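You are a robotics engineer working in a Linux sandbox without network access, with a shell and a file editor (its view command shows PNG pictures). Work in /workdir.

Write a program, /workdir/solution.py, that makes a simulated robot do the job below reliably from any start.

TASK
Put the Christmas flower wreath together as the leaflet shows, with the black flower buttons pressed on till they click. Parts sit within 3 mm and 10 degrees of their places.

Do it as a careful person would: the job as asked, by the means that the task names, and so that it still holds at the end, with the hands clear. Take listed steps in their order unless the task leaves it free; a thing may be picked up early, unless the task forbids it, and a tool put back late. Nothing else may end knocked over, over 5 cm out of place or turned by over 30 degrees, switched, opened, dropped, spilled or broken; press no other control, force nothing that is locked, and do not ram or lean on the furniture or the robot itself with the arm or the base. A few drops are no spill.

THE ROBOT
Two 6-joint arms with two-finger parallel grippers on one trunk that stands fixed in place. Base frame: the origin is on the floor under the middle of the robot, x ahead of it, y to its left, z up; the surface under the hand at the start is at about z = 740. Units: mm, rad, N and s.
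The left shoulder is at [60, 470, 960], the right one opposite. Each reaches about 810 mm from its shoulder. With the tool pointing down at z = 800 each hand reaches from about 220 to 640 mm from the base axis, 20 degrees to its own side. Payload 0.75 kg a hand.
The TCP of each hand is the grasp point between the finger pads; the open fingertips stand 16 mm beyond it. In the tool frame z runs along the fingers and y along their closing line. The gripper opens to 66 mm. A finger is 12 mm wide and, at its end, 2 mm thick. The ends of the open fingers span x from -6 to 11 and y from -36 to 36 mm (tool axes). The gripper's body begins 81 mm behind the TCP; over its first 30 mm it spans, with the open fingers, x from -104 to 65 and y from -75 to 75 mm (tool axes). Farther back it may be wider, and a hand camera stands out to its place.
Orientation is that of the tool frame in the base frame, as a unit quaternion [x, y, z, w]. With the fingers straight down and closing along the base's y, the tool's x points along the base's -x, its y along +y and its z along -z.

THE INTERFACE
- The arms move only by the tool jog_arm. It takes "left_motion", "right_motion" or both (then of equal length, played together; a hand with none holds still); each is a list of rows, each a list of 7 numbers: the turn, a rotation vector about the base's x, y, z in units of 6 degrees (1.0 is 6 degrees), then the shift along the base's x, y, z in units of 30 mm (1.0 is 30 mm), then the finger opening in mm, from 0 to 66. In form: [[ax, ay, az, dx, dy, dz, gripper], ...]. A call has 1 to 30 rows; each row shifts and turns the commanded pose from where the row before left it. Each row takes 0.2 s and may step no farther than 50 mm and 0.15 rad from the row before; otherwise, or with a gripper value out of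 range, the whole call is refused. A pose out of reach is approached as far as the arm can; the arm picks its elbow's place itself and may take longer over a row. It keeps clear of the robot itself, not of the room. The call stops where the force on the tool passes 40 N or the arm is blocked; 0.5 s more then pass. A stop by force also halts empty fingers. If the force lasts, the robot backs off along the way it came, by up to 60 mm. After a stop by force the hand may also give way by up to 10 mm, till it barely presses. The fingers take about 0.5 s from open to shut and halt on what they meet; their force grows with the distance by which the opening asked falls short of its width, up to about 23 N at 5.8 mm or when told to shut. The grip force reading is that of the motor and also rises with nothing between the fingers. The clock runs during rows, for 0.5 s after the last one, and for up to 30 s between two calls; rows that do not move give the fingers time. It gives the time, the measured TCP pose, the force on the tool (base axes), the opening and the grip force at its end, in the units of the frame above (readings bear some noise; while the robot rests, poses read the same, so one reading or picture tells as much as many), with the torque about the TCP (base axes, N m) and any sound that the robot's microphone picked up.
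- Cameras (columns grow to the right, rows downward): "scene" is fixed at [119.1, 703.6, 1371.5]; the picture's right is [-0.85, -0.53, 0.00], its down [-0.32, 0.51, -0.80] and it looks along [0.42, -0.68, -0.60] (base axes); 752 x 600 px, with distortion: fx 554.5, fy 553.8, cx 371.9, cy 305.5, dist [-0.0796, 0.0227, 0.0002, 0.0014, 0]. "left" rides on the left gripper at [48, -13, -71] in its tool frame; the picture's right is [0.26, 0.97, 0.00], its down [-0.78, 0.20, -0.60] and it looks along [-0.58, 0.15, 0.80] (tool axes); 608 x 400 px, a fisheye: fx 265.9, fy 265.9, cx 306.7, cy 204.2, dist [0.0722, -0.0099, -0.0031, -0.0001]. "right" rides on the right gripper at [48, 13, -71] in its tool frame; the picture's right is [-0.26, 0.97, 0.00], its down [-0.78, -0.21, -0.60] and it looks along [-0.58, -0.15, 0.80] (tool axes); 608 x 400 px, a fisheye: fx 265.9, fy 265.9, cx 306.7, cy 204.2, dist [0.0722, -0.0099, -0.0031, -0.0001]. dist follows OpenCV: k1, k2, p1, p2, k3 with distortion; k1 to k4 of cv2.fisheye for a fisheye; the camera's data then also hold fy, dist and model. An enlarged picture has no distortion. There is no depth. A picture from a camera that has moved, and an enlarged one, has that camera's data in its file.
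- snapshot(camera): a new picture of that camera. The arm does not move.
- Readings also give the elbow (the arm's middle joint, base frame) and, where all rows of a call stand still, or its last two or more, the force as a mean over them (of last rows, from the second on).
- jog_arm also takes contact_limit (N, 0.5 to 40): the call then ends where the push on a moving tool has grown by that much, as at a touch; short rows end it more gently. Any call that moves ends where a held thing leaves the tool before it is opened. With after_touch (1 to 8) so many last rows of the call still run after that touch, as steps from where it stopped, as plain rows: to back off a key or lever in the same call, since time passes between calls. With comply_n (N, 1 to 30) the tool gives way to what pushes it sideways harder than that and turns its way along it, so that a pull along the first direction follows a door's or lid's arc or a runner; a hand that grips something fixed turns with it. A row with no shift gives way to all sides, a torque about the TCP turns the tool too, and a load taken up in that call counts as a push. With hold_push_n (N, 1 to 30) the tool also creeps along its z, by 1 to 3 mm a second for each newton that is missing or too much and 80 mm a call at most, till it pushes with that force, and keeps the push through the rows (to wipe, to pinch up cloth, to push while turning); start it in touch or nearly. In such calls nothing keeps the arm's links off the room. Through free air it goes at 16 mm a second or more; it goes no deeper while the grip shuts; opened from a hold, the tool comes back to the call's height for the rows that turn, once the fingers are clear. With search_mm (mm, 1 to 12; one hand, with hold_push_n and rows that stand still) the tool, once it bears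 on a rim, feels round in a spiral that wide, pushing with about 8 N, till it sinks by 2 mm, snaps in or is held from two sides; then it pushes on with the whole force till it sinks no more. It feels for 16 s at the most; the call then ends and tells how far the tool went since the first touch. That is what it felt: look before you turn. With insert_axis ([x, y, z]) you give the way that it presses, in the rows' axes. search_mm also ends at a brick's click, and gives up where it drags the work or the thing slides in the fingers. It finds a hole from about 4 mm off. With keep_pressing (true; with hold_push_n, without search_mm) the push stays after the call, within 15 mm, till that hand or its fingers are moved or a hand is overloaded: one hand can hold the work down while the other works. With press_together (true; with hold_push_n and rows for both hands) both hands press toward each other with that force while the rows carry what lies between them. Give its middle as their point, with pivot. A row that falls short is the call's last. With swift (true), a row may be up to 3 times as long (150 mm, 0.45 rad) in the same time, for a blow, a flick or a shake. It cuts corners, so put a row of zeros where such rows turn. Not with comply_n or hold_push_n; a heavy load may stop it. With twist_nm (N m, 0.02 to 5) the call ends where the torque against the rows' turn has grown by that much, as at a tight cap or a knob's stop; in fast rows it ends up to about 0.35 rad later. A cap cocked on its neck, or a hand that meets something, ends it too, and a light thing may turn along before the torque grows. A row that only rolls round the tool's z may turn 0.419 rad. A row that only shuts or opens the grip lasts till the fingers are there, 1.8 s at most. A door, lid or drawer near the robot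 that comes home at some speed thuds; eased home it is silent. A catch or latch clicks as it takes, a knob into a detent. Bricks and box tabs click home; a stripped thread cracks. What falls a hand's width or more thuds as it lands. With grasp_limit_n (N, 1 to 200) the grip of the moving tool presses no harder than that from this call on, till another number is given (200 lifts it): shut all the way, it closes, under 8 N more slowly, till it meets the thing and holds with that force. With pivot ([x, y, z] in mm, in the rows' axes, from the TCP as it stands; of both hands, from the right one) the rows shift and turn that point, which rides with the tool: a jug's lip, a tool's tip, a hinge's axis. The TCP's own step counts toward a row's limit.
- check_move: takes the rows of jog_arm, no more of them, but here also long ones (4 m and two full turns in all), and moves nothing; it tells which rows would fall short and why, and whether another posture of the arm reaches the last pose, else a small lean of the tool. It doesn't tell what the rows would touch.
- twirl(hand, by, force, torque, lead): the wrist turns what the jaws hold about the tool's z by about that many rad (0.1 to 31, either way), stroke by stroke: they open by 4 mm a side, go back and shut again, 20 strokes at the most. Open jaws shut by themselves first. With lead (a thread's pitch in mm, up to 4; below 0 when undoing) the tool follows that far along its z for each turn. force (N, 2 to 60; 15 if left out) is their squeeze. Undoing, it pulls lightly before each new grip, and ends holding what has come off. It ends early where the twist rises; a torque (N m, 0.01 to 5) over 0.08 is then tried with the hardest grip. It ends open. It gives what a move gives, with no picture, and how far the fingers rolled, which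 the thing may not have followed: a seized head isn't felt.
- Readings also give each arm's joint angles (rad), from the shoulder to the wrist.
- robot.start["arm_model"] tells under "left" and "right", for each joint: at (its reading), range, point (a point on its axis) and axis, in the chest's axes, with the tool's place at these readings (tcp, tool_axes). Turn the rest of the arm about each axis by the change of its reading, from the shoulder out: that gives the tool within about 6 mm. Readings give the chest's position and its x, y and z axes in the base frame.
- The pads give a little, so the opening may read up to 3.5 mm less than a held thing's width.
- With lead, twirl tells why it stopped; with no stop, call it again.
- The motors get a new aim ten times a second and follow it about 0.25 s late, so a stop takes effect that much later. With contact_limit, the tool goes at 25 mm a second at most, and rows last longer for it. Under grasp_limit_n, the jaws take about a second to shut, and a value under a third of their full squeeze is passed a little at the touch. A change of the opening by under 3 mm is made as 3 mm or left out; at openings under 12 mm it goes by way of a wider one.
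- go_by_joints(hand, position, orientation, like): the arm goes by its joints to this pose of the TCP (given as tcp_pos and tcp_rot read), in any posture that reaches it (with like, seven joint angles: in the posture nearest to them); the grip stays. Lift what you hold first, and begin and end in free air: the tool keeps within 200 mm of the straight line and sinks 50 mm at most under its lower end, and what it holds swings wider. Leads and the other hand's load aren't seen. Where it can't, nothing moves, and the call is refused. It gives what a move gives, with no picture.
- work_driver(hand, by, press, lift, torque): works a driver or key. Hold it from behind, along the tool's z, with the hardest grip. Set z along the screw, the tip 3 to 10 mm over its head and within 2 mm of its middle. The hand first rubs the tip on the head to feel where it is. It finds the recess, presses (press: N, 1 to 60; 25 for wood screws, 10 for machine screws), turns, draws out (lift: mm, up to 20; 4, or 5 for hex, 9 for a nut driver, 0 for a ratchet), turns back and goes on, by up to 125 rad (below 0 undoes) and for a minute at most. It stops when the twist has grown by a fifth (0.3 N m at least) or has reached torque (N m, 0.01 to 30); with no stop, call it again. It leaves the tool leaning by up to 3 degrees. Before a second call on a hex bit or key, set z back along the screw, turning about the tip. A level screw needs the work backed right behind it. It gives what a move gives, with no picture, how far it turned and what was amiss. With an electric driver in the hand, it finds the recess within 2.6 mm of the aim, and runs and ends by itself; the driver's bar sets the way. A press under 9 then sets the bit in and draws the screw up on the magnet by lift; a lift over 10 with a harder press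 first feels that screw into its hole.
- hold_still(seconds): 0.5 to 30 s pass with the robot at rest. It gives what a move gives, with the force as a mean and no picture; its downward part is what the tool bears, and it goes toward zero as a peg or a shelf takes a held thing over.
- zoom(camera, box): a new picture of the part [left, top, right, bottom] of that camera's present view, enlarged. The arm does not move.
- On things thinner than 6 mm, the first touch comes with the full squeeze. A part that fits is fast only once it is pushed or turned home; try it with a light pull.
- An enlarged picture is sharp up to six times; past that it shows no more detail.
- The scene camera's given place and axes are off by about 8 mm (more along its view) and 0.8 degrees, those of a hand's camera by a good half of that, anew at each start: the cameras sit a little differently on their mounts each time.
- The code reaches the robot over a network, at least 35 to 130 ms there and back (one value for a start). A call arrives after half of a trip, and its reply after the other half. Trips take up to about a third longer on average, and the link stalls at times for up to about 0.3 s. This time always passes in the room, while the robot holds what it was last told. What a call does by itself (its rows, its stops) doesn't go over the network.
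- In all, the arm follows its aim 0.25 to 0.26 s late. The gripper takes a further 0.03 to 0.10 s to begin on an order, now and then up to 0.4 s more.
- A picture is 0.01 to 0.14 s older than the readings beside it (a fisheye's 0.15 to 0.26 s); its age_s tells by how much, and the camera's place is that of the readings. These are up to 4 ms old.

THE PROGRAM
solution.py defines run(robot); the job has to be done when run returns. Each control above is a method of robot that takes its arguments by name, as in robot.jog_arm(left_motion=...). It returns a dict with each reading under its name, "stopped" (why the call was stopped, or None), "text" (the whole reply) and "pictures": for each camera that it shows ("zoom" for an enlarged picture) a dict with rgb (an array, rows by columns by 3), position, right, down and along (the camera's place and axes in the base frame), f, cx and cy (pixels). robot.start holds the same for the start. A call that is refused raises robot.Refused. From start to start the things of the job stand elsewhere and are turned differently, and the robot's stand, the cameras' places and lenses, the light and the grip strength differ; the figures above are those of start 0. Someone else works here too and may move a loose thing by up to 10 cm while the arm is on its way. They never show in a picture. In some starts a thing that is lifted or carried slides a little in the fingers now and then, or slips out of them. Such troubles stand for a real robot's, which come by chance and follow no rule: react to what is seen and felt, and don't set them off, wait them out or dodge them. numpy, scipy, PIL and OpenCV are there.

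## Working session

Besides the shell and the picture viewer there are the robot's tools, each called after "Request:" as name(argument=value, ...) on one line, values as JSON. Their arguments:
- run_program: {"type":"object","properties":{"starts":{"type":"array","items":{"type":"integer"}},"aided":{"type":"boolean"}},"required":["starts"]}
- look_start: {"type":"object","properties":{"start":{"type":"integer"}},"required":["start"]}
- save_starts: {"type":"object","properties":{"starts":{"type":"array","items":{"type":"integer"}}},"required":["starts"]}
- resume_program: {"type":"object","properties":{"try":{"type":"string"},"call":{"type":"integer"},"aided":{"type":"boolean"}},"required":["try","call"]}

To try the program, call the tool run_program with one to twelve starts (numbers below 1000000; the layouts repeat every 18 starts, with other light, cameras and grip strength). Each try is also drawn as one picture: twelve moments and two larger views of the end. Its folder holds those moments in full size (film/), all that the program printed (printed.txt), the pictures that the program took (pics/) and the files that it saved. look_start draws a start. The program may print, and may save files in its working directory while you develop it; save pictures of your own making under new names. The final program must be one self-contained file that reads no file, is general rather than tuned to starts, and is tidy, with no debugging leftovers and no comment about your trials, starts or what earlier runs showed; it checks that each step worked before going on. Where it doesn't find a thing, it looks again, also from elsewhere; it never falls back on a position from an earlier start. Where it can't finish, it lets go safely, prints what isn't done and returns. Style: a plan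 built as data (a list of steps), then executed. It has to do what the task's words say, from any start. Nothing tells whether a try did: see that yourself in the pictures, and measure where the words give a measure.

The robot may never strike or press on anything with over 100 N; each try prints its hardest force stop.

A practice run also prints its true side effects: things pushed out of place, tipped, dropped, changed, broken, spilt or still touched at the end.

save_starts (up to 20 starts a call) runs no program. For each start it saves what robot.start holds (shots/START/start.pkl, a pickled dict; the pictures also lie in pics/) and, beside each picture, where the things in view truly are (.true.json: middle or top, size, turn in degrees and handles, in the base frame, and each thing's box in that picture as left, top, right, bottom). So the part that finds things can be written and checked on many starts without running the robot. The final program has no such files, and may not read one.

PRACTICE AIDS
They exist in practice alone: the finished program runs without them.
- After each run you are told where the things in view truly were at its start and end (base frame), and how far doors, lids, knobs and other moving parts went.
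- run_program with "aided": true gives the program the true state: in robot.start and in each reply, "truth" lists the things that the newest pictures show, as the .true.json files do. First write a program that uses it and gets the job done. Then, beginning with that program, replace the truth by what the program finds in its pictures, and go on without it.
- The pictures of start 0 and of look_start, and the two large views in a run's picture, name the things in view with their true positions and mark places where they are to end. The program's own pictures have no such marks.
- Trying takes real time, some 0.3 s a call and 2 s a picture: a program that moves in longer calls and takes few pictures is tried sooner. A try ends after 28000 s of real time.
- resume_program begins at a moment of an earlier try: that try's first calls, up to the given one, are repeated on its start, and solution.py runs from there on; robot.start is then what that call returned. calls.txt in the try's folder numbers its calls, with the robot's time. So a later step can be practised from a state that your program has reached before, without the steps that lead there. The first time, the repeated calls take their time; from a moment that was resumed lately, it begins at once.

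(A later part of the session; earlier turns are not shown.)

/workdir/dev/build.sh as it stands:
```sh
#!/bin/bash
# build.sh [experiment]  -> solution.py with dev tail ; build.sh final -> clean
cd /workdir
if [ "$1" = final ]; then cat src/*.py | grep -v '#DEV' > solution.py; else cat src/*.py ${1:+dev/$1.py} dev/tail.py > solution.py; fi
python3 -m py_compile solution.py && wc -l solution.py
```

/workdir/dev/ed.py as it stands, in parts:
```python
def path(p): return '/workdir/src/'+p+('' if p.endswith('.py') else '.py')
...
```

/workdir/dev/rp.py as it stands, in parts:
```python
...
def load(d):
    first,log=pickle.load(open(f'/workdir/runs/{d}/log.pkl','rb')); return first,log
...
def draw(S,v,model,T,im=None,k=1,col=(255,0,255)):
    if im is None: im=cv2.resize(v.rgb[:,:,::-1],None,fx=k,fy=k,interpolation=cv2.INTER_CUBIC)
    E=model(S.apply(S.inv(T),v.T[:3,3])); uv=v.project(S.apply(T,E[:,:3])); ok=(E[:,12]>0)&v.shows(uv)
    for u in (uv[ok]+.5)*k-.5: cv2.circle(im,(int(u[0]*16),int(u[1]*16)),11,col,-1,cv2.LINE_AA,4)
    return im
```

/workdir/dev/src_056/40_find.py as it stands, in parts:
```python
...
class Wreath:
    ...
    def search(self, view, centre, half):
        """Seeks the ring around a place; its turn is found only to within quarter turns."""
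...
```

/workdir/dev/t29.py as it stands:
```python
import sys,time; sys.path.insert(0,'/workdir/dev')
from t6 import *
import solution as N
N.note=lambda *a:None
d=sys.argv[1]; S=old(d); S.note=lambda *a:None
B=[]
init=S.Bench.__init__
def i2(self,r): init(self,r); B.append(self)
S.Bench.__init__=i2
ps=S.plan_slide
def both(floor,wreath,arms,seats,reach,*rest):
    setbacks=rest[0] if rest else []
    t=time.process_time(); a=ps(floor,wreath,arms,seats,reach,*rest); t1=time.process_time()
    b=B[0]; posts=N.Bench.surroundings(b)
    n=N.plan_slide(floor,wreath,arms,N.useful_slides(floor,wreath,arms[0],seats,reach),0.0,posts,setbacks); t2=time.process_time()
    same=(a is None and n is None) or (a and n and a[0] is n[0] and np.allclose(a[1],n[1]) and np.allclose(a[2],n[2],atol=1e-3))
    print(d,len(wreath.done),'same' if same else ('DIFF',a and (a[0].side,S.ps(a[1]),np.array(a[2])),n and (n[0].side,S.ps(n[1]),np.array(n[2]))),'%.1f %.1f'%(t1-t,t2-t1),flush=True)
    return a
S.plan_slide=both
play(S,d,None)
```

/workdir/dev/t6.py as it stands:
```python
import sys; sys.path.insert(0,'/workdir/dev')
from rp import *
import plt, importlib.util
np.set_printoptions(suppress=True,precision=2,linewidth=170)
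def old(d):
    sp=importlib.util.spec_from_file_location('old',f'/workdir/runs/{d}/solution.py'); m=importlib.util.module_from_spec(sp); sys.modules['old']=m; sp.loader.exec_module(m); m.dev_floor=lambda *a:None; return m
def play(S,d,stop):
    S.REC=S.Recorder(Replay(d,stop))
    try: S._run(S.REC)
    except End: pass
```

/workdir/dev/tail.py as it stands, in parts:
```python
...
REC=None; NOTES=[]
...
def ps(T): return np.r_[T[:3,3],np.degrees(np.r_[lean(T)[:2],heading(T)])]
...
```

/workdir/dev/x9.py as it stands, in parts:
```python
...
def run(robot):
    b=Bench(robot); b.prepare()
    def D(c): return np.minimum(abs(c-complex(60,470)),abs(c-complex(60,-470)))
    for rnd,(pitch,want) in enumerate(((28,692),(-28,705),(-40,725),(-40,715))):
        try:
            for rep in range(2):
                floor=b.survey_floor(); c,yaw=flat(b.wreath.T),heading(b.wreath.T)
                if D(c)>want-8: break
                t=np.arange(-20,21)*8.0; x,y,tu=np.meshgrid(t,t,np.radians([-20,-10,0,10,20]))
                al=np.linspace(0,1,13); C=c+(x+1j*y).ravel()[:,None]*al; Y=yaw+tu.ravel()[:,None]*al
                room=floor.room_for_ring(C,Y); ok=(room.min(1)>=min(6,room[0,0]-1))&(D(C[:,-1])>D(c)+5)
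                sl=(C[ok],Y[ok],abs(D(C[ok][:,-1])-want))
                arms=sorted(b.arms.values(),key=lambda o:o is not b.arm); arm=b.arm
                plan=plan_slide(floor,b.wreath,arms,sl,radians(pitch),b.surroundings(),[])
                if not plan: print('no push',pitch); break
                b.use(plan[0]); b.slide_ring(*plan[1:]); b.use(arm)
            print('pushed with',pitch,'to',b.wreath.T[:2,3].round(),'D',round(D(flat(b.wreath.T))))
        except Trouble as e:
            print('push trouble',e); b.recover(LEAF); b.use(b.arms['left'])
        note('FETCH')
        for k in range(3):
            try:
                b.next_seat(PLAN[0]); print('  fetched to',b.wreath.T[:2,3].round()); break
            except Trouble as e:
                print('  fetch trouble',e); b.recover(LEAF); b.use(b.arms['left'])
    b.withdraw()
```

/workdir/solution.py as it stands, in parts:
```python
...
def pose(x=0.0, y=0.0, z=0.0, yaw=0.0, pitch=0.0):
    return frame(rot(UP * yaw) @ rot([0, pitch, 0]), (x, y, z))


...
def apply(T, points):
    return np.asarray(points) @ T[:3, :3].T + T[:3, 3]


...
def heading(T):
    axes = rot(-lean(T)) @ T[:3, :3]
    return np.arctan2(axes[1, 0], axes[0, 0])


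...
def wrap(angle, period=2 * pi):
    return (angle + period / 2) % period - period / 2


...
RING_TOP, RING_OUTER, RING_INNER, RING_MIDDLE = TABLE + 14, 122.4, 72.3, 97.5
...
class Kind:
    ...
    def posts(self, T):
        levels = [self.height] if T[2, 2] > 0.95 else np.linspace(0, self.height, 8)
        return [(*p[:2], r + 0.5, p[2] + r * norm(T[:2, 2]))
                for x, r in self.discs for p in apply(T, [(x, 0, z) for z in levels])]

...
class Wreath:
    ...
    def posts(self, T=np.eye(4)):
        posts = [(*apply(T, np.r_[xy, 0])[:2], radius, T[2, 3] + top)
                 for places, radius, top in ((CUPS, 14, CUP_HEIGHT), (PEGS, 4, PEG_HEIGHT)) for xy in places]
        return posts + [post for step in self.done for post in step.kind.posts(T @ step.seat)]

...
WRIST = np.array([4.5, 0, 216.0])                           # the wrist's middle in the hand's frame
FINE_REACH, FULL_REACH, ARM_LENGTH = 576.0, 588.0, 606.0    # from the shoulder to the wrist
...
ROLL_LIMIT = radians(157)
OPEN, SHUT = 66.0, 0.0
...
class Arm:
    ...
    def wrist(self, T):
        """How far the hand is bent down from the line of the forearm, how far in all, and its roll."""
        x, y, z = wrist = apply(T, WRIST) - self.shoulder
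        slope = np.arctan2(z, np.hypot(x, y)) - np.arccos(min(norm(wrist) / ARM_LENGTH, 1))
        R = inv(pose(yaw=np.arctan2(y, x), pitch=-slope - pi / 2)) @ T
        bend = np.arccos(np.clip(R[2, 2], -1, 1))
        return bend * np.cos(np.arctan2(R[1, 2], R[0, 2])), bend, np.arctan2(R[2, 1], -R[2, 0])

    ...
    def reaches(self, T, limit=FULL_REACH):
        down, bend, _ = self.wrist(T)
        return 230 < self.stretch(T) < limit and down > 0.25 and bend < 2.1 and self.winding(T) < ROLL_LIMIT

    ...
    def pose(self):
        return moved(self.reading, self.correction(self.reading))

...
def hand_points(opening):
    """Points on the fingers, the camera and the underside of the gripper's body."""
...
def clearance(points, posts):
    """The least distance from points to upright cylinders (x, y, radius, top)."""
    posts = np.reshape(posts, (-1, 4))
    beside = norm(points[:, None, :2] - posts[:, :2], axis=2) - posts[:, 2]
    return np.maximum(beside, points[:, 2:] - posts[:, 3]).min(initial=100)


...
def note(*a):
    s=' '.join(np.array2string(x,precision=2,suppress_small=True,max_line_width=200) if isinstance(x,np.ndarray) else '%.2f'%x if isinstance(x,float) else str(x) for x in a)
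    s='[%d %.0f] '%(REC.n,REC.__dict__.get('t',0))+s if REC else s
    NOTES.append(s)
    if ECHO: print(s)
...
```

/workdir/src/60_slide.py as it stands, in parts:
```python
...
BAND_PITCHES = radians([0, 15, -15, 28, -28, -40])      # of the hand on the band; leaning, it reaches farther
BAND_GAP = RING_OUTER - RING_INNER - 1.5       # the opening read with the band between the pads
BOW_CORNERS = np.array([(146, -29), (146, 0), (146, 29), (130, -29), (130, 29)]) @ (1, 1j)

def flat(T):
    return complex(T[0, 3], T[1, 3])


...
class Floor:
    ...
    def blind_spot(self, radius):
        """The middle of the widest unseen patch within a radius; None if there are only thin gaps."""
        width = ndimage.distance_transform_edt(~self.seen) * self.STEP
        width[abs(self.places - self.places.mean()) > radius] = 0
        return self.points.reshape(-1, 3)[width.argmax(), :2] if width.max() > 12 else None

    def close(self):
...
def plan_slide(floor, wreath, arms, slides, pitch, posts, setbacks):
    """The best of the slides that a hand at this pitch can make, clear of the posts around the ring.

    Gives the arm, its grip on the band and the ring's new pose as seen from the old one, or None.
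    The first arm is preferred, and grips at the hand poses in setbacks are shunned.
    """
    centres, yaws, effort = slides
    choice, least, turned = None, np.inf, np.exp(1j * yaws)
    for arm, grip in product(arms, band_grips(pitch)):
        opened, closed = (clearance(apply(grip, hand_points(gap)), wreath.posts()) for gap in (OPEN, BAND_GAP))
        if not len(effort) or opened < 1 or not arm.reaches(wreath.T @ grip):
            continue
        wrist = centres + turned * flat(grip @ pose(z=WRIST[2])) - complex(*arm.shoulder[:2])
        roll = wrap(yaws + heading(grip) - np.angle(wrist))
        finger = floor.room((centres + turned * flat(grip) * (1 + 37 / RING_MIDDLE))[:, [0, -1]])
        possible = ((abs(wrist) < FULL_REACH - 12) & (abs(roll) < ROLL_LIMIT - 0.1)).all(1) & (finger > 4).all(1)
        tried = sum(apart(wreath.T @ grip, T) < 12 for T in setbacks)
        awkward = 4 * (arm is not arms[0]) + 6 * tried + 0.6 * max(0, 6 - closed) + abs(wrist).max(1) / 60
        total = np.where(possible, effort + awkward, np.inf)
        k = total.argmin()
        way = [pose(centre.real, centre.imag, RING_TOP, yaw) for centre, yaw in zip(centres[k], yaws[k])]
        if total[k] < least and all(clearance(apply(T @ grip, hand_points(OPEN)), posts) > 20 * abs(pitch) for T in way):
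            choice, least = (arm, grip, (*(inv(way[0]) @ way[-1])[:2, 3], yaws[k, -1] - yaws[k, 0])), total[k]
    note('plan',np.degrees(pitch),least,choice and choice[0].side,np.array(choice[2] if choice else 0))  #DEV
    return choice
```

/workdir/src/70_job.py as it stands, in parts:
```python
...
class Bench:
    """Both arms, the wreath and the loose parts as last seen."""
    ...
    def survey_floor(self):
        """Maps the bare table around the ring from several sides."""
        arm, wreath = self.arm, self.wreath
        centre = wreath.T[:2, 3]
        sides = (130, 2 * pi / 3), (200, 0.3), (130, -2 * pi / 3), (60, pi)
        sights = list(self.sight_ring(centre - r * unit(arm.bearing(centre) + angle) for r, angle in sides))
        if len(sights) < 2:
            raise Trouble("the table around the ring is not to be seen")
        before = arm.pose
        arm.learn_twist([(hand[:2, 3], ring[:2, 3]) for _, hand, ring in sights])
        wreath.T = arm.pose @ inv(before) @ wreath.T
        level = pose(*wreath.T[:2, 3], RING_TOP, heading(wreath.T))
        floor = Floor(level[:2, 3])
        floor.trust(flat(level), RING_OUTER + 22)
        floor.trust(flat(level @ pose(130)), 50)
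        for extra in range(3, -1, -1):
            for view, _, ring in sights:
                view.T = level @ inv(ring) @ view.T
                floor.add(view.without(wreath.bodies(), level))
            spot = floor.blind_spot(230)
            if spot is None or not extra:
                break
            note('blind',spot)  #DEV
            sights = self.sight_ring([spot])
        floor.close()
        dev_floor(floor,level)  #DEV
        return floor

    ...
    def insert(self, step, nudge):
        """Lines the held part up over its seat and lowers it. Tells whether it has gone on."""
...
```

```bash
cd /workdir; ls runs/057_start12/floor*; grep -h "band gap" runs/05[04]*/notes.txt | awk '{print $NF}' | sort -n | sed -n '1p;2p;$p'; echo; awk -F'[][ ]' '$2>=214 && $2<=235' runs/057_start12/notes.txt | cut -c1-170; echo; awk -F'[][ ]' '($2>=59 && $2<=64)||($2>=164&&$2<=172)' runs/057_start8/notes.txt | cut -c1-170; echo;  awk -F'[][ ]' '($2>=244 && $2<=249)||($2>=273&&$2<=278)' runs/057_start7/notes.txt | cut -c1-170; python3 - <<'E'
import cv2,numpy as np,glob
fs=sorted(glob.glob('runs/057_start12/floor*.png'))
ims=[cv2.putText(cv2.imread(f),f[-7:-4],(5,20),0,0.6,(255,0,0),2) for f in fs[:8]]
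cv2.imwrite('pics/fl057.png',np.vstack([np.hstack(ims[:4]),np.hstack(ims[4:8])]))
E
```

```text
runs/057_start12/floor062.png
runs/057_start12/floor090.png
runs/057_start12/floor105.png
runs/057_start12/floor146.png
runs/057_start12/floor192.png
runs/057_start12/floor235.png
runs/057_start12/floor267.png
runs/057_start12/floor299.png
runs/057_start12/floor331.png
runs/057_start12/floor362.png
runs/057_start12/floor393.png
runs/057_start12/floor425.png
runs/057_start12/floor457.png
runs/057_start12/floor489.png
runs/057_start12/floor510.png
runs/057_start12/floor542.png
runs/057_start12/floor574.png
51.00
51.00
51.70

[214 314] ring [597.62 -17.7  753.82   0.05   0.06 -52.12] q 0.75 500 marks 172 292 [0.14 0.14 0.26 0.23 0.24 0.19]
[214 314] FETCH
[217 317] ring [598.56 -18.64 755.07   0.12  -0.07 -52.19] q 0.77 486 marks 175 295 [0.18 0.1  0.23 0.18 0.21 0.16]
[220 320] ring [599.28 -17.05 754.05  -0.03   0.03 -51.87] q 0.67 456 marks 139 298 [0.38 0.26 0.53 0.29 0.32 0.27]
[223 324] ring [595.69 -17.01 753.9    0.2    0.13 -52.13] q 0.74 349 marks 111 211 [0.2  0.2  0.31 0.25 0.24 0.23]
[226 328] ring [597.28 -18.89 754.4    0.01   0.08 -52.25] q 0.75 448 marks 154 274 [0.15 0.13 0.22 0.2  0.21 0.17]
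[226 328] twist 1.18 0.11 [0.93 1.99 1.88 1.07]
[226 328] blind [ 793.5  -138.74]
[229 330] ring [596.89 -19.38 754.63   0.06  -0.17 -52.39] q 0.71 274 marks 89 171 [0.31 0.17 0.29 0.3  0.25 0.28]
[229 330] blind [ 793.5  -138.74]
[232 333] ring [595.67 -18.64 753.4    0.15   0.05 -52.32] q 0.70 275 marks 88 173 [0.31 0.17 0.29 0.29 0.25 0.27]
[232 333] blind [ 793.5  -138.74]
[235 336] ring [596.06 -18.64 753.81   0.03  -0.05 -52.31] q 0.69 268 marks 85 171 [0.32 0.18 0.29 0.3  0.26 0.28]
[235 336] slides inf 0 7 0 0
[235 336] plan 0.00 inf None 0
[235 336] plan 15.00 inf None 0
[235 336] plan -15.00 inf None 0
[235 336] plan 28.00 inf None 0
[235 336] plan -28.00 inf None 0
[235 336] plan -40.00 inf None 0

[59 85] ring [ 511.6    49.05  753.86    0.04   -0.02 -167.06] q 0.63 326 marks 88 226 [0.39 0.17 0.51 0.39 0.36 0.32]
[59 85] plan 28.00 9.55 left [-63.    47.31   0.35]
[62 92] ring [ 496.96   45.6   758.71   -0.13    0.46 -171.81] q 0.06 17 marks 4 102 [0.54 0.69 0.44 1.07 1.03 1.01]
[164 238] ring [ 426.66   46.33  754.43    1.11   -0.55 -130.76] q 0.77 407 marks 123 227 [0.08 0.05 0.09 0.13 0.11 0.1 ]
[164 238] slides -52.80 1 7 229 229
[164 238] plan 0.00 -49.04 left [-36.34 -31.36   0.  ]
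[167 242] ring [ 419.67   39.91  753.4    -0.23    0.37 -132.04] q 0.69 307 marks 103 216 [0.08 0.07 0.11 0.14 0.13 0.1 ]
[168 244] land [ 2.82 -0.36  3.73  2.42 -9.86 -0.01] [-1.48  0.85 -2.75  0.38  6.1   2.48]
[169 247] land [ 1.27 -0.05  4.12  1.87 -7.09  1.96] [-0.36  0.71 -1.26  1.35  2.15  2.48]
[169 247] bears 4.12

[244 343] ring [ 605.03   18.02  754.67    0.01   -0.12 -146.83] q 0.75 328 marks 133 202 [0.23 0.17 0.25 0.31 0.23 0.25]
[244 343] slides -38.32 0 7 2949 2215
[244 343] plan 0.00 inf None 0
[244 343] plan 15.00 inf None 0
[244 343] plan -15.00 inf None 0
[244 343] plan 28.00 -42.44 left [ 114.64 -160.93    0.26]
[247 349] ring [ 607.31   18.89  761.75    0.38   -0.64 -147.86] q 0.06 33 marks 17 225 [0.48 0.39 0.43 0.9  0.45 0.48]
[273 386] ring [ 550.31   92.66  754.14    0.1    -0.05 -149.58] q 0.72 376 marks 110 227 [0.38 0.16 0.48 0.34 0.41 0.31]
[273 386] plan -40.00 26.57 left [-11.84  90.44   0.17]
[276 391] ring [ 553.26   94.54  757.2    -0.05   -1.02 -147.82] q 0.66 250 marks 65 163 [0.11 0.23 0.15 0.16 0.11 0.18]
```

View /workdir/pics/fl057.png

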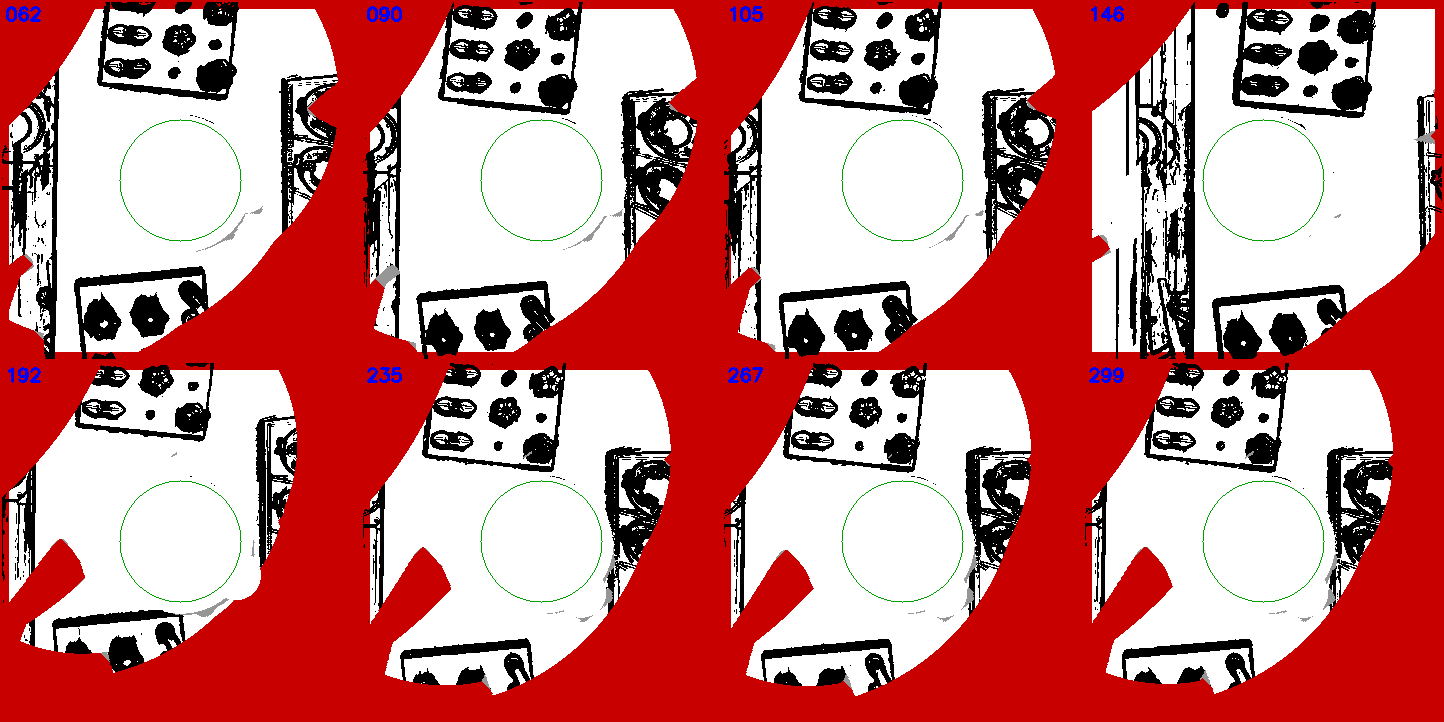

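```bash
cd /workdir; cat > dev/t30.py <<'E'
import sys,time; sys.path.insert(0,'/workdir/dev')
from t6 import *
ims=[]
for d,call in (('057_start8',62),('057_start7',247)):
    S=old(d); S.ECHO=False
    sr=S.Bench.see_ring
    def see(self,view,doubt):
        if S.REC.n==call:
            im=draw(S,view,self.wreath.edges,self.wreath.T)
            f=self.wreath.search(view,self.wreath.T[:2,3],60)
            print(d,S.ps(self.arm.pose),S.ps(self.wreath.T),f and (S.ps(f.T),f.quality))
            if f: im=draw(S,view,self.wreath.edges,f.T,im,col=(0,255,255))
            ims.append(im)
        return sr(self,view,doubt)
    S.Bench.see_ring=see
    play(S,d,call+1)
cv2.imwrite('/workdir/pics/t30.png',np.hstack(ims))
E
cd /tmp && python3 /workdir/dev/t30.py 2>&1 | tail; cd /workdir; cat dev/mont.py; awk -F'[][ ]' '($2>=164&&$2<=180)' runs/057_start8/notes.txt | cut -c1-170
```

```text
057_start8 [417.25  70.57 802.02 -27.47   5.68  78.17] [ 511.53   48.93  753.96    0.01   -0.01 -167.06] (array([ 444.48,   42.78,  760.1 ,   -2.26,   -0.99, -169.38]), np.float64(0.6895071899145578))
push trouble the ring has been moved
pushed with 28 to [592.  24.] D 694
  fetch trouble the fingers missed the ring
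  fetched to [422.  94.]
pushed with -28 to [604.  18.] D 708
057_start7 [ 590.05  115.65  800.61    4.11  -27.3  -171.88] [ 604.9    18.01  754.43    0.01   -0.08 -146.84] (array([ 551.3 ,   93.99,  754.01,   -0.08,    0.06, -148.35]), np.float64(0.7391336863482334))
  fetch trouble the ring has been moved
import sys,glob,os,cv2,numpy as np
d,lo,hi,out=sys.argv[1],int(sys.argv[2]),int(sys.argv[3]),sys.argv[4]
cols=int(sys.argv[5]) if len(sys.argv)>5 else 5
w=int(sys.argv[6]) if len(sys.argv)>6 else 380
fs=sorted([f for f in glob.glob(d+'/pics/*.png') if lo<=int(os.path.basename(f).split('_')[0])<=hi],key=lambda f:int(os.path.basename(f).split('_')[0]))
h=w*400//608
ims=[]
for f in fs:
    im=cv2.resize(cv2.imread(f),(w,h),interpolation=cv2.INTER_AREA)
    cv2.putText(im,os.path.basename(f)[:-4],(3,16),0,0.55,(0,255,255),2); ims.append(im)
while len(ims)%cols: ims.append(np.zeros((h,w,3),np.uint8))
cv2.imwrite(out,np.vstack([np.hstack(ims[i:i+cols]) for i in range(0,len(ims),cols)]))
print(len(fs))
[164 238] ring [ 426.66   46.33  754.43    1.11   -0.55 -130.76] q 0.77 407 marks 123 227 [0.08 0.05 0.09 0.13 0.11 0.1 ]
[164 238] slides -52.80 1 7 229 229
[164 238] plan 0.00 -49.04 left [-36.34 -31.36   0.  ]
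[167 242] ring [ 419.67   39.91  753.4    -0.23    0.37 -132.04] q 0.69 307 marks 103 216 [0.08 0.07 0.11 0.14 0.13 0.1 ]
[168 244] land [ 2.82 -0.36  3.73  2.42 -9.86 -0.01] [-1.48  0.85 -2.75  0.38  6.1   2.48]
[169 247] land [ 1.27 -0.05  4.12  1.87 -7.09  1.96] [-0.36  0.71 -1.26  1.35  2.15  2.48]
[169 247] bears 4.12
[174 255] ring [ 418.77   40.76  754.76   -0.02    0.23 -132.99] q 0.69 473 marks 148 301 [0.12 0.12 0.28 0.31 0.33 0.19]
[177 260] found leaf pair None [382.25 272.08 755.81   0.22   0.12  -4.53] 0.59
[177 260] found leaf pair None [386.93 337.45 756.35   0.14  -0.05 174.88] 0.50
[177 260] found leaf pair None [396.38 468.68 752.56  -0.25   0.06 176.09] 0.47
[177 260] found leaf pair None [392.75 402.3  759.28  -0.11   0.04 175.75] 0.45
[177 260] colour 188.0 128.0 143.5 -0.3483146
[177 260] found flower pink [566.3  389.95 751.05  -0.06   0.11  13.15] 0.56
[177 260] found flower teal [484.02 329.86 750.56   0.1    0.17  63.98] 0.63
[177 260] colour 190.0 107.5 62.0 0.35546875
[177 260] found flower orange [494.13 462.67 748.31  -0.42   0.3   39.  ] 0.53
[177 260] colour 237.5 196.5 90.5 0.7210884
[177 260] found flower yellow [553.96 260.77 758.56  -0.12  -0.41  16.86] 0.58
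[177 260] found button None [648.98 221.36 745.52  -0.03  -0.    -0.41] 0.68
[177 260] found button None [490.56 396.8  739.61   0.15  -0.18  -0.42] 0.99
[177 260] found button None [596.57 316.09 740.27  -0.06  -0.15  -0.08] 0.99
[180 264] found flower teal [483.48 334.67 756.64  -0.03   0.01  63.58] 0.70
[180 264] colour 228.0 126.0 72.0 0.34615386
[180 264] found flower orange [493.68 464.87 754.36   0.07   0.19  38.2 ] 0.61
[180 264] colour 221.5 180.5 85.0 0.6996337
[180 264] found flower yellow [555.35 263.66 755.19  -0.12   0.03  16.6 ] 0.65
[180 264] colour 209.0 142.5 162.0 -0.41489363
[180 264] found flower pink [566.36 394.05 752.33  -0.04   0.06  13.03] 0.61
[180 264] found button None [623.36 534.35 745.02   0.    -0.03  -0.47] 0.66
[180 264] found button None [650.77 223.34 744.13  -0.02  -0.02  -0.28] 0.63
[180 264] found button None [488.87 403.83 739.57   0.19   0.01   0.34] 0.99
[180 264] found button None [597.44 320.82 737.61  -0.01  -0.25   0.98] 0.99
```

View /workdir/pics/t30.png

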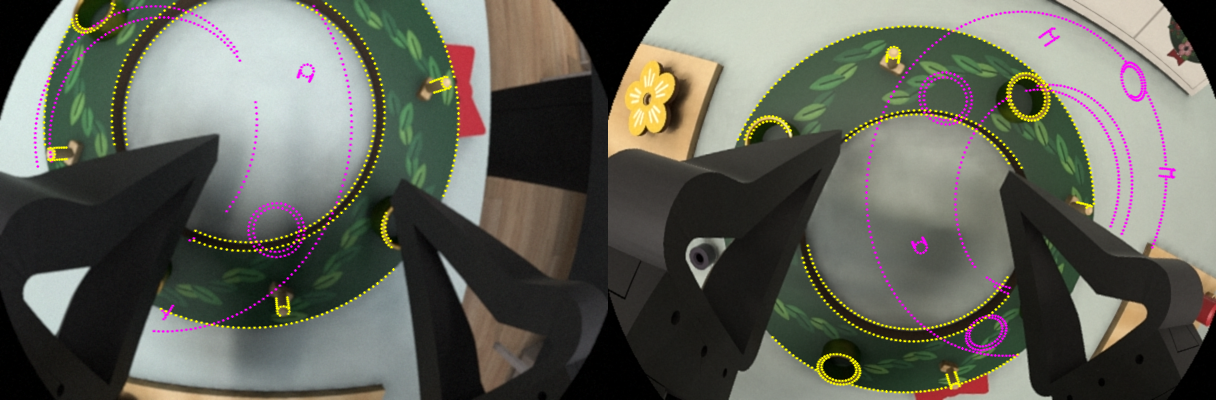

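```bash
cd /workdir; python3 - <<'E'
p='src/60_slide.py'; s=open(p).read()
def rep(a,b):
    global s
    assert s.count(a)==1,a
    s=s.replace(a,b)
rep('BAND_GAP = RING_OUTER - RING_INNER - 1.5       # the opening read with the band between the pads\n','BAND_WIDTH = RING_OUTER - RING_INNER\n')
s=s.replace('BAND_GAP','BAND_WIDTH')
rep('''        """The middle of the widest unseen patch within a radius; None if there are only thin gaps."""
        width = ndimage.distance_transform_edt(~self.seen) * self.STEP
        width[abs(self.places - self.places.mean()) > radius] = 0
        return self.points.reshape(-1, 3)[width.argmax(), :2] if width.max() > 12 else None
''','''        """The middle of a wide unseen patch within a radius, the near ones first; None if there is none."""
        width = ndimage.distance_transform_edt(~self.seen) * self.STEP
        wide = (width > 12) & (abs(self.places - self.places.mean()) < radius)
        return self.points[wide][(width - self.places.real / 4)[wide].argmax(), :2] if wide.any() else None
''')
rep('''        wrist = centres + turned * flat(grip @ pose(z=WRIST[2])) - complex(*arm.shoulder[:2])
        roll = wrap(yaws + heading(grip) - np.angle(wrist))
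''','''        wrist = grip @ pose(z=WRIST[2])
        ahead = centres + turned * flat(wrist) - complex(*arm.shoulder[:2])
        stretch = np.hypot(abs(ahead), RING_TOP + wrist[2, 3] - arm.shoulder[2]).max(1)
        roll = abs(wrap(yaws + heading(grip) - np.angle(ahead))).max(1)
''')
rep('''        possible = ((abs(wrist) < FULL_REACH - 12) & (abs(roll) < ROLL_LIMIT - 0.1)).all(1) & (finger > 4).all(1)
''','''        possible = (stretch < FULL_REACH - 8) & (roll < ROLL_LIMIT - 0.1) & (finger > 4).all(1)
''')
rep('+ abs(wrist).max(1) / 60','+ stretch / 60')
open(p,'w').write(s)
p='src/70_job.py'; s=open(p).read()
s=s.replace('BAND_GAP','BAND_WIDTH')
rep('floor.blind_spot(230)','floor.blind_spot(250)')
open(p,'w').write(s)
E
dev/build.sh x9; cd /tmp; python3 - <<'E'
import sys; sys.path.insert(0,'/workdir/dev')
from t6 import *
import solution as S
class R: start=load('057_start12')[0]
b=S.Bench(R); print([a.shoulder for a in b.arms.values()])
E
grep -h " blind " /workdir/runs/050*/notes.txt | wc -l; ls /workdir/runs/050*/floor* | wc -l
```

```text
2221 solution.py
[array([ 60., 470., 960.]), array([  60., -470.,  960.])]
77
105
```

```bash
cd /workdir; python3 - <<'E'
p='src/60_slide.py'; s=open(p).read()
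def rep(a,b):
    global s
    assert s.count(a)==1,a
    s=s.replace(a,b)
rep('''        wrist = grip @ pose(z=WRIST[2])
        ahead = centres + turned * flat(wrist) - complex(*arm.shoulder[:2])
        stretch = np.hypot(abs(ahead), RING_TOP + wrist[2, 3] - arm.shoulder[2]).max(1)
        roll = abs(wrap(yaws + heading(grip) - np.angle(ahead))).max(1)
''','''        wrist = centres + turned * flat(grip @ pose(z=WRIST[2])) - complex(*arm.shoulder[:2])
        stretch, roll = abs(wrist).max(1), abs(wrap(yaws + heading(grip) - np.angle(wrist))).max(1)
''')
rep('FULL_REACH - 8)','FULL_REACH - 12)')
open(p,'w').write(s)
E
sed -i 's/((28,692),(-28,705),(-40,725),(-40,715))/((28,685),(-28,705),(-40,722))/' dev/x9.py; dev/build.sh x9
```

```text
2219 solution.py
```

Request:
run_program(starts=[12,30,16,0])

```text
start 12: the program ran to its end; ended at 562 s after 384 calls; force stops 0; side effects: none; picture: runs/058_start12/film.png
truly, at the start (base frame, mm): wreath ring middle [540.0, -39.0, 759.0], turned 84.0 degrees; wooden leaf pair middle [432.0, 373.0, 760.0], turned 175.0 degrees; pink wooden flower middle [595.0, 295.0, 760.0], turned 85.0 degrees; holly collar middle [373.0, -304.0, 761.0], turned 127.0 degrees; red battery candle middle [543.0, -250.0, 794.0], turned 97.0 degrees; wooden leaf pair middle [426.0, 309.0, 760.0], turned 175.0 degrees; orange wooden flower middle [525.0, 365.0, 760.0], turned 110.0 degrees; holly collar middle [384.0, -403.0, 761.0], turned 127.0 degrees; red battery candle middle [549.0, -306.0, 794.0], turned 97.0 degrees; wooden leaf pair middle [420.0, 245.0, 760.0], turned 175.0 degrees; teal wooden flower middle [512.0, 238.0, 760.0], turned 135.0 degrees; holly collar middle [462.0, -294.0, 761.0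], turned 127.0 degrees; red battery candle middle [556.0, -361.0, 794.0], turned 97.0 degrees; wooden leaf pair middle [414.0, 182.0, 760.0], turned 175.0 degrees; yellow wooden flower middle [581.0, 166.0, 760.0], turned 160.0 degrees; holly collar middle [474.0, -393.0, 761.0], turned 127.0 degrees
truly, at the end (base frame, mm): wreath ring middle [429.0, -15.0, 759.0], turned -1.0 degrees; wooden leaf pair middle [432.0, 373.0, 760.0], turned 175.0 degrees; pink wooden flower middle [595.0, 295.0, 760.0], turned 85.0 degrees; holly collar middle [373.0, -304.0, 761.0], turned 127.0 degrees; red battery candle middle [543.0, -250.0, 794.0], turned 97.0 degrees; wooden leaf pair middle [426.0, 309.0, 760.0], turned 175.0 degrees; orange wooden flower middle [525.0, 365.0, 760.0], turned 110.0 degrees; holly collar middle [384.0, -403.0, 761.0], turned 127.0 degrees; red battery candle middle [549.0, -306.0, 794.0], turned 97.0 degrees; wooden leaf pair middle [420.0, 245.0, 760.0], turned 175.0 degrees; teal wooden flower middle [512.0, 238.0, 760.0], turned 135.0 degrees; holly collar middle [462.0, -294.0, 761.0], turned 127.0 degrees; red battery candle middle [556.0, -361.0, 794.0], turned 97.0 degrees; wooden leaf pair middle [414.0, 182.0, 760.0], turned 175.0 degrees; yellow wooden flower middle [581.0, 166.0, 760.0], turned 160.0 degrees; holly collar middle [474.0, -393.0, 761.0], turned 127.0 degrees
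pushed with 28 to [561. -13.] D 678
  fetched to [431.  -6.]
pushed with -28 to [596. -18.] D 701
  fetched to [419.  -5.]
pushed with -40 to [561. -46.] D 656
  fetched to [429.  -5.]

start 30: the program ran to its end; ended at 650 s after 424 calls; force stops 0; side effects: none; picture: runs/058_start30/film.png
truly, at the start (base frame, mm): wreath ring middle [540.0, -39.0, 759.0], turned 84.0 degrees; wooden leaf pair middle [432.0, 373.0, 760.0], turned 175.0 degrees; pink wooden flower middle [595.0, 295.0, 760.0], turned 85.0 degrees; holly collar middle [373.0, -304.0, 761.0], turned 127.0 degrees; red battery candle middle [543.0, -250.0, 794.0], turned 97.0 degrees; wooden leaf pair middle [426.0, 309.0, 760.0], turned 175.0 degrees; orange wooden flower middle [525.0, 366.0, 760.0], turned 110.0 degrees; holly collar middle [385.0, -403.0, 761.0], turned 127.0 degrees; red battery candle middle [549.0, -305.0, 794.0], turned 97.0 degrees; wooden leaf pair middle [420.0, 245.0, 760.0], turned 175.0 degrees; teal wooden flower middle [512.0, 238.0, 760.0], turned 135.0 degrees; holly collar middle [462.0, -293.0, 761.0], turned 127.0 degrees; red battery candle middle [556.0, -361.0, 794.0], turned 97.0 degrees; wooden leaf pair middle [414.0, 182.0, 760.0], turned 175.0 degrees; yellow wooden flower middle [581.0, 166.0, 760.0], turned 160.0 degrees; holly collar middle [474.0, -393.0, 761.0], turned 127.0 degrees
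truly, at the end (base frame, mm): wreath ring middle [427.0, -9.0, 759.0], turned 87.0 degrees; wooden leaf pair middle [432.0, 373.0, 760.0], turned 175.0 degrees; pink wooden flower middle [595.0, 295.0, 760.0], turned 85.0 degrees; holly collar middle [373.0, -304.0, 761.0], turned 127.0 degrees; red battery candle middle [543.0, -250.0, 794.0], turned 97.0 degrees; wooden leaf pair middle [426.0, 309.0, 760.0], turned 175.0 degrees; orange wooden flower middle [525.0, 366.0, 760.0], turned 110.0 degrees; holly collar middle [385.0, -403.0, 761.0], turned 127.0 degrees; red battery candle middle [549.0, -305.0, 794.0], turned 97.0 degrees; wooden leaf pair middle [420.0, 245.0, 760.0], turned 175.0 degrees; teal wooden flower middle [512.0, 238.0, 760.0], turned 135.0 degrees; holly collar middle [462.0, -293.0, 761.0], turned 127.0 degrees; red battery candle middle [556.0, -361.0, 794.0], turned 97.0 degrees; wooden leaf pair middle [414.0, 182.0, 760.0], turned 175.0 degrees; yellow wooden flower middle [581.0, 166.0, 760.0], turned 160.0 degrees; holly collar middle [474.0, -393.0, 761.0], turned 127.0 degrees
pushed with 28 to [562. -15.] D 678
  fetched to [422.   2.]
pushed with -28 to [598.  -8.] D 709
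  fetched to [426.  -7.]
push trouble the ring has been moved
  fetched to [415. -11.]

start 16: the program ran to its end; ended at 362 s after 259 calls; force stops 0; side effects: none; picture: runs/058_start16/film.png
truly, at the start (base frame, mm): wreath ring middle [459.0, 77.0, 759.0], turned 84.0 degrees; wooden leaf pair middle [400.0, 476.0, 760.0], turned -180.0 degrees; pink wooden flower middle [570.0, 414.0, 760.0], turned 90.0 degrees; holly collar middle [371.0, -191.0, 761.0], turned 121.0 degrees; red battery candle middle [545.0, -154.0, 794.0], turned 91.0 degrees; wooden leaf pair middle [400.0, 412.0, 760.0], turned -180.0 degrees; orange wooden flower middle [493.0, 478.0, 760.0], turned 115.0 degrees; holly collar middle [373.0, -291.0, 761.0], turned 121.0 degrees; red battery candle middle [546.0, -210.0, 794.0], turned 91.0 degrees; wooden leaf pair middle [400.0, 348.0, 760.0], turned -180.0 degrees; teal wooden flower middle [493.0, 349.0, 760.0], turned 140.0 degrees; holly collar middle [461.0, -190.0, 761.0], turned 121.0 degrees; red battery candle middle [547.0, -266.0, 794.0], turned 91.0 degrees; wooden leaf pair middle [400.0, 284.0, 760.0], turned -180.0 degrees; yellow wooden flower middle [568.0, 285.0, 760.0], turned 165.0 degrees; holly collar middle [463.0, -290.0, 761.0], turned 121.0 degrees
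truly, at the end (base frame, mm): wreath ring middle [437.0, 90.0, 759.0], turned 40.0 degrees; wooden leaf pair middle [400.0, 476.0, 760.0], turned -180.0 degrees; pink wooden flower middle [570.0, 414.0, 760.0], turned 90.0 degrees; holly collar middle [371.0, -191.0, 761.0], turned 121.0 degrees; red battery candle middle [545.0, -154.0, 794.0], turned 91.0 degrees; wooden leaf pair middle [400.0, 412.0, 760.0], turned -180.0 degrees; orange wooden flower middle [493.0, 478.0, 760.0], turned 115.0 degrees; holly collar middle [373.0, -291.0, 761.0], turned 121.0 degrees; red battery candle middle [546.0, -210.0, 794.0], turned 91.0 degrees; wooden leaf pair middle [400.0, 348.0, 760.0], turned -180.0 degrees; teal wooden flower middle [493.0, 349.0, 760.0], turned 140.0 degrees; holly collar middle [461.0, -190.0, 761.0], turned 121.0 degrees; red battery candle middle [547.0, -266.0, 794.0], turned 91.0 degrees; wooden leaf pair middle [400.0, 284.0, 760.0], turned -180.0 degrees; yellow wooden flower middle [568.0, 285.0, 760.0], turned 165.0 degrees; holly collar middle [463.0, -290.0, 761.0], turned 121.0 degrees
pushed with 28 to [562.  -0.] D 687
  fetched to [428.  92.]
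pushed with -28 to [589.  15.] D 697
  fetched to [429.  96.]
push trouble the ring has been moved
  fetched to [430.  93.]

start 0: the program ran to its end; ended at 587 s after 392 calls; force stops 0; side effects: none; picture: runs/058_start0/film.png
truly, at the start (base frame, mm): wreath ring middle [527.0, -50.0, 759.0], turned -88.0 degrees; wooden leaf pair middle [363.0, 386.0, 760.0], turned -171.0 degrees; pink wooden flower middle [541.0, 350.0, 760.0], turned 99.0 degrees; holly collar middle [369.0, -314.0, 761.0], turned 131.0 degrees; red battery candle middle [535.0, -248.0, 794.0], turned 101.0 degrees; wooden leaf pair middle [373.0, 323.0, 760.0], turned -171.0 degrees; orange wooden flower middle [455.0, 402.0, 760.0], turned 124.0 degrees; holly collar middle [388.0, -412.0, 761.0], turned 131.0 degrees; red battery candle middle [545.0, -303.0, 794.0], turned 101.0 degrees; wooden leaf pair middle [383.0, 260.0, 760.0], turned -171.0 degrees; teal wooden flower middle [475.0, 275.0, 760.0], turned 149.0 degrees; holly collar middle [458.0, -297.0, 761.0], turned 131.0 degrees; red battery candle middle [556.0, -358.0, 794.0], turned 101.0 degrees; wooden leaf pair middle [393.0, 196.0, 760.0], turned -171.0 degrees; yellow wooden flower middle [559.0, 222.0, 760.0], turned 174.0 degrees; holly collar middle [476.0, -395.0, 761.0], turned 131.0 degrees
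truly, at the end (base frame, mm): wreath ring middle [444.0, 16.0, 759.0], turned 2.0 degrees; wooden leaf pair middle [363.0, 386.0, 760.0], turned -171.0 degrees; pink wooden flower middle [541.0, 350.0, 760.0], turned 99.0 degrees; holly collar middle [369.0, -314.0, 761.0], turned 131.0 degrees; red battery candle middle [535.0, -248.0, 794.0], turned 101.0 degrees; wooden leaf pair middle [373.0, 323.0, 760.0], turned -171.0 degrees; orange wooden flower middle [455.0, 402.0, 760.0], turned 124.0 degrees; holly collar middle [388.0, -412.0, 761.0], turned 131.0 degrees; red battery candle middle [545.0, -303.0, 794.0], turned 101.0 degrees; wooden leaf pair middle [383.0, 260.0, 760.0], turned -171.0 degrees; teal wooden flower middle [475.0, 275.0, 760.0], turned 149.0 degrees; red battery candle middle [556.0, -358.0, 794.0], turned 101.0 degrees; wooden leaf pair middle [393.0, 196.0, 760.0], turned -171.0 degrees; yellow wooden flower middle [559.0, 222.0, 760.0], turned 174.0 degrees; holly collar middle [476.0, -395.0, 761.0], turned 131.0 degrees; red battery candle middle [566.0, -413.0, 794.0], turned 101.0 degrees
pushed with 28 to [572.  -4.] D 693
  fetched to [436.  13.]
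pushed with -28 to [568.  -7.] D 687
  fetched to [441.   9.]
pushed with -40 to [561. -42.] D 660
  fetched to [443.  24.]
```

```bash
cd /workdir; dev/build.sh final; grep -n "DEV\|note(\|dev_floor\|pickle\|open(" solution.py; python3 -m pyflakes solution.py 2>&1 | head; awk 'length>120{print FILENAME": "FNR": "length}' solution.py; diff dev/solution_056.py solution.py; grep -h "plan" runs/058_start*/notes.txt | grep -v None | awk '{print $4}' | sort | uniq -c
```

```text
2112 solution.py
python3.13: No module named pyflakes
solution.py: 1298: 121
1187,1189c1187,1188
< BAND_GRIPS = [pose(yaw=radians(at + peg)) @ pose(RING_MIDDLE, 0, -9, side * pi / 2)
<               for peg in range(0, 360, 90) for at in (25, 65) for side in (1, -1)]
< BAND_GAP = RING_OUTER - RING_INNER - 1.5       # the opening read with the band between the pads
---
> BAND_PITCHES = radians([0, 15, -15, 28, -28, -40])      # of the hand on the band; leaning, it reaches farther
> BAND_WIDTH = RING_OUTER - RING_INNER
1196a1196,1201
> def band_grips(pitch):
>     """Hand poses on the ring with the band between the fingers, between its pegs and cups."""
>     return [pose(yaw=radians(at + peg)) @ pose(RING_MIDDLE, 0, 5 * abs(np.sin(pitch)) - 9, side * pi / 2, pitch)
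>             for peg in range(0, 360, 90) for at in (25, 65) for side in (1, -1)]
> 
> 
1217c1222
<         """The middle of the widest unseen patch within a radius; None if there are only thin gaps."""
---
>         """The middle of a wide unseen patch within a radius, the near ones first; None if there is none."""
1219,1220c1224,1225
<         width[abs(self.places - self.places.mean()) > radius] = 0
<         return self.points.reshape(-1, 3)[width.argmax(), :2] if width.max() > 12 else None
---
>         wide = (width > 12) & (abs(self.places - self.places.mean()) < radius)
>         return self.points[wide][(width - self.places.real / 4)[wide].argmax(), :2] if wide.any() else None
1239,1240c1244,1245
< def plan_slide(floor, wreath, arms, seats, reach, setbacks):
<     """The best next straight slide of the ring to bring seats within reach of the first arm.
---
> def useful_slides(floor, wreath, arm, seats, reach):
>     """The free straight slides of the ring that take seats towards an arm's reach.
1242,1243c1247
<     Gives the arm, its grip on the band and the ring's new pose as seen from the old one,
<     or None where no slide helps. Grips at the hand poses in setbacks are shunned.
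---
>     Gives, slide by slide, the ring's places and headings along the way and the effort left after it.
1254c1258
<     beyond = abs(places - complex(*arms[0].shoulder[:2])) - reach
---
>     beyond = abs(places - complex(*arm.shoulder[:2])) - reach
1265,1266c1269
<     effort = cost + 0.02 * abs(shift) + 0.8 * abs(turn) - 2 * (cost == -worth)
<     shift, turn, effort = shift[better], turn[better], effort[better]
---
>     effort = (cost + 0.02 * abs(shift) + 0.8 * abs(turn) - 2 * (cost == -worth))[better]
1268c1271
<     centres, yaws = centre + shift[:, None] * along, yaw + turn[:, None] * along
---
>     centres, yaws = centre + shift[better][:, None] * along, yaw + turn[better][:, None] * along
1270c1273,1275
<     effort = np.where(room.min(1) >= margin - 1, effort + 0.2 * np.maximum(16 - room[:, -1], 0), np.inf)
---
>     clear = room.min(1) >= margin - 1
>     return centres[clear], yaws[clear], (effort + 0.2 * np.maximum(16 - room[:, -1], 0))[clear]
> 
1272,1275c1277,1287
<     choice, least = None, np.inf
<     for arm, grip in ((arm, grip) for arm in arms for grip in BAND_GRIPS):
<         opened, closed = (clearance(apply(grip, hand_points(gap)), wreath.posts()) for gap in (OPEN, BAND_GAP))
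<         if not len(effort) or opened < 1:
---
> def plan_slide(floor, wreath, arms, slides, pitch, posts, setbacks):
>     """The best of the slides that a hand at this pitch can make, clear of the posts around the ring.
> 
>     Gives the arm, its grip on the band and the ring's new pose as seen from the old one, or None.
>     The first arm is preferred, and grips at the hand poses in setbacks are shunned.
>     """
>     centres, yaws, effort = slides
>     choice, least, turned = None, np.inf, np.exp(1j * yaws)
>     for arm, grip in product(arms, band_grips(pitch)):
>         opened, closed = (clearance(apply(grip, hand_points(gap)), wreath.posts()) for gap in (OPEN, BAND_WIDTH))
>         if not len(effort) or opened < 1 or not arm.reaches(wreath.T @ grip):
1277,1281c1289,1292
<         outward = np.exp(1j * yaws) * flat(grip)
<         hand = centres + outward - complex(*arm.shoulder[:2])
<         roll = wrap(yaws + heading(grip) - np.angle(hand))
<         finger = floor.room(centres + outward * (1 + 37 / RING_MIDDLE))[:, [0, -1]]
<         possible = ((abs(hand) < FULL_REACH - 12) & (abs(roll) < ROLL_LIMIT - 0.1)).all(1) & (finger > 4).all(1)
---
>         wrist = centres + turned * flat(grip @ pose(z=WRIST[2])) - complex(*arm.shoulder[:2])
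>         stretch, roll = abs(wrist).max(1), abs(wrap(yaws + heading(grip) - np.angle(wrist))).max(1)
>         finger = floor.room((centres + turned * flat(grip) * (1 + 37 / RING_MIDDLE))[:, [0, -1]])
>         possible = (stretch < FULL_REACH - 12) & (roll < ROLL_LIMIT - 0.1) & (finger > 4).all(1)
1283c1294
<         awkward = 4 * (arm is not arms[0]) + 6 * tried + 0.6 * max(0, 6 - closed) + abs(hand).max(1) / 60
---
>         awkward = 4 * (arm is not arms[0]) + 6 * tried + 0.6 * max(0, 6 - closed) + stretch / 60
1286,1288c1297,1299
<         if total[k] < least:
<             local = shift[k] * np.exp(-1j * yaw)
<             choice, least = (arm, grip, (local.real, local.imag, turn[k])), total[k]
---
>         way = [pose(centre.real, centre.imag, RING_TOP, yaw) for centre, yaw in zip(centres[k], yaws[k])]
>         if total[k] < least and all(clearance(apply(T @ grip, hand_points(OPEN)), posts) > 20 * abs(pitch) for T in way):
>             choice, least = (arm, grip, (*(inv(way[0]) @ way[-1])[:2, 3], yaws[k, -1] - yaws[k, 0])), total[k]
1291d1301
< 
1359c1369
<     def obstacles(self, but=None):
---
>     def surroundings(self, but=None):
1361,1363c1371,1374
<         if self.arm in self.leaflets:
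<             posts += self.leaflets[self.arm].posts()
<         return posts + ([] if self.wreath.T is None else self.wreath.posts(self.wreath.T))
---
>         return posts + (self.leaflets[self.arm].posts() if self.arm in self.leaflets else [])
> 
>     def obstacles(self, but=None):
>         return self.surroundings(but) + ([] if self.wreath.T is None else self.wreath.posts(self.wreath.T))
1477c1488
<             spot = floor.blind_spot(230)
---
>             spot = floor.blind_spot(250)
1493c1504
<         if abs(arm.gap - BAND_GAP) > 3.5:
---
>         if abs(arm.gap - BAND_WIDTH) > 3.5:
1531,1533c1542,1547
<             plan = plan_slide(floor, self.wreath, arms, seats, reach, self.setbacks)
<             if plan is None:
<                 break
---
>             slides = useful_slides(floor, self.wreath, arm, seats, reach)
>             for pitch in BAND_PITCHES[:1] if any(map(self.slants_for, steps)) else BAND_PITCHES:
>                 if plan := plan_slide(floor, self.wreath, arms, slides, pitch, self.surroundings(), self.setbacks):
>                     break
>             else:
>                 return
      7 -28.00
      7 -40.00
      5 0.00
      2 15.00
     11 28.00
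```

```bash
cd /workdir; python3 - <<'E'
p='src/60_slide.py'; s=open(p).read()
a='''        if total[k] < least and all(clearance(apply(T @ grip, hand_points(OPEN)), posts) > 20 * abs(pitch) for T in way):
'''
b='''        if total[k] < least and min(clearance(apply(T, hand), posts) for T in way) > 20 * abs(pitch):
'''
assert s.count(a)==1; s=s.replace(a,b)
a='''        opened, closed = (clearance(apply(grip, hand_points(gap)), wreath.posts()) for gap in (OPEN, BAND_WIDTH))
        if not len(effort) or opened < 1 or not arm.reaches(wreath.T @ grip):
            continue
'''
b='''        hand = apply(grip, hand_points(OPEN))
        if not len(effort) or clearance(hand, wreath.posts()) < 1 or not arm.reaches(wreath.T @ grip):
            continue
        closed = clearance(apply(grip, hand_points(BAND_WIDTH)), wreath.posts())
'''
assert s.count(a)==1; s=s.replace(a,b)
open(p,'w').write(s)
E
dev/build.sh; OMP_NUM_THREADS=1 timeout 400 python3 dev/t29.py 050_start504 2>&1 | awk '{print $3}' | sort | uniq -c; dev/build.sh final; awk 'length>120' solution.py; grep -c "note(" solution.py; sed -n '/^def plan_slide/,/return choice/p' solution.py; md5sum solution.py
```

```text
2192 solution.py
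      1 ('DIFF',
      1 is
     16 same
2113 solution.py
0
def plan_slide(floor, wreath, arms, slides, pitch, posts, setbacks):
    """The best of the slides that a hand at this pitch can make, clear of the posts around the ring.

    Gives the arm, its grip on the band and the ring's new pose as seen from the old one, or None.
    The first arm is preferred, and grips at the hand poses in setbacks are shunned.
    """
    centres, yaws, effort = slides
    choice, least, turned = None, np.inf, np.exp(1j * yaws)
    for arm, grip in product(arms, band_grips(pitch)):
        hand = apply(grip, hand_points(OPEN))
        if not len(effort) or clearance(hand, wreath.posts()) < 1 or not arm.reaches(wreath.T @ grip):
            continue
        closed = clearance(apply(grip, hand_points(BAND_WIDTH)), wreath.posts())
        wrist = centres + turned * flat(grip @ pose(z=WRIST[2])) - complex(*arm.shoulder[:2])
        stretch, roll = abs(wrist).max(1), abs(wrap(yaws + heading(grip) - np.angle(wrist))).max(1)
        finger = floor.room((centres + turned * flat(grip) * (1 + 37 / RING_MIDDLE))[:, [0, -1]])
        possible = (stretch < FULL_REACH - 12) & (roll < ROLL_LIMIT - 0.1) & (finger > 4).all(1)
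        tried = sum(apart(wreath.T @ grip, T) < 12 for T in setbacks)
        awkward = 4 * (arm is not arms[0]) + 6 * tried + 0.6 * max(0, 6 - closed) + stretch / 60
        total = np.where(possible, effort + awkward, np.inf)
        k = total.argmin()
        way = [pose(centre.real, centre.imag, RING_TOP, yaw) for centre, yaw in zip(centres[k], yaws[k])]
        if total[k] < least and min(clearance(apply(T, hand), posts) for T in way) > 20 * abs(pitch):
            choice, least = (arm, grip, (*(inv(way[0]) @ way[-1])[:2, 3], yaws[k, -1] - yaws[k, 0])), total[k]
    return choice
00ae5056811f23d0df9cf6e3351d3469  solution.py
```

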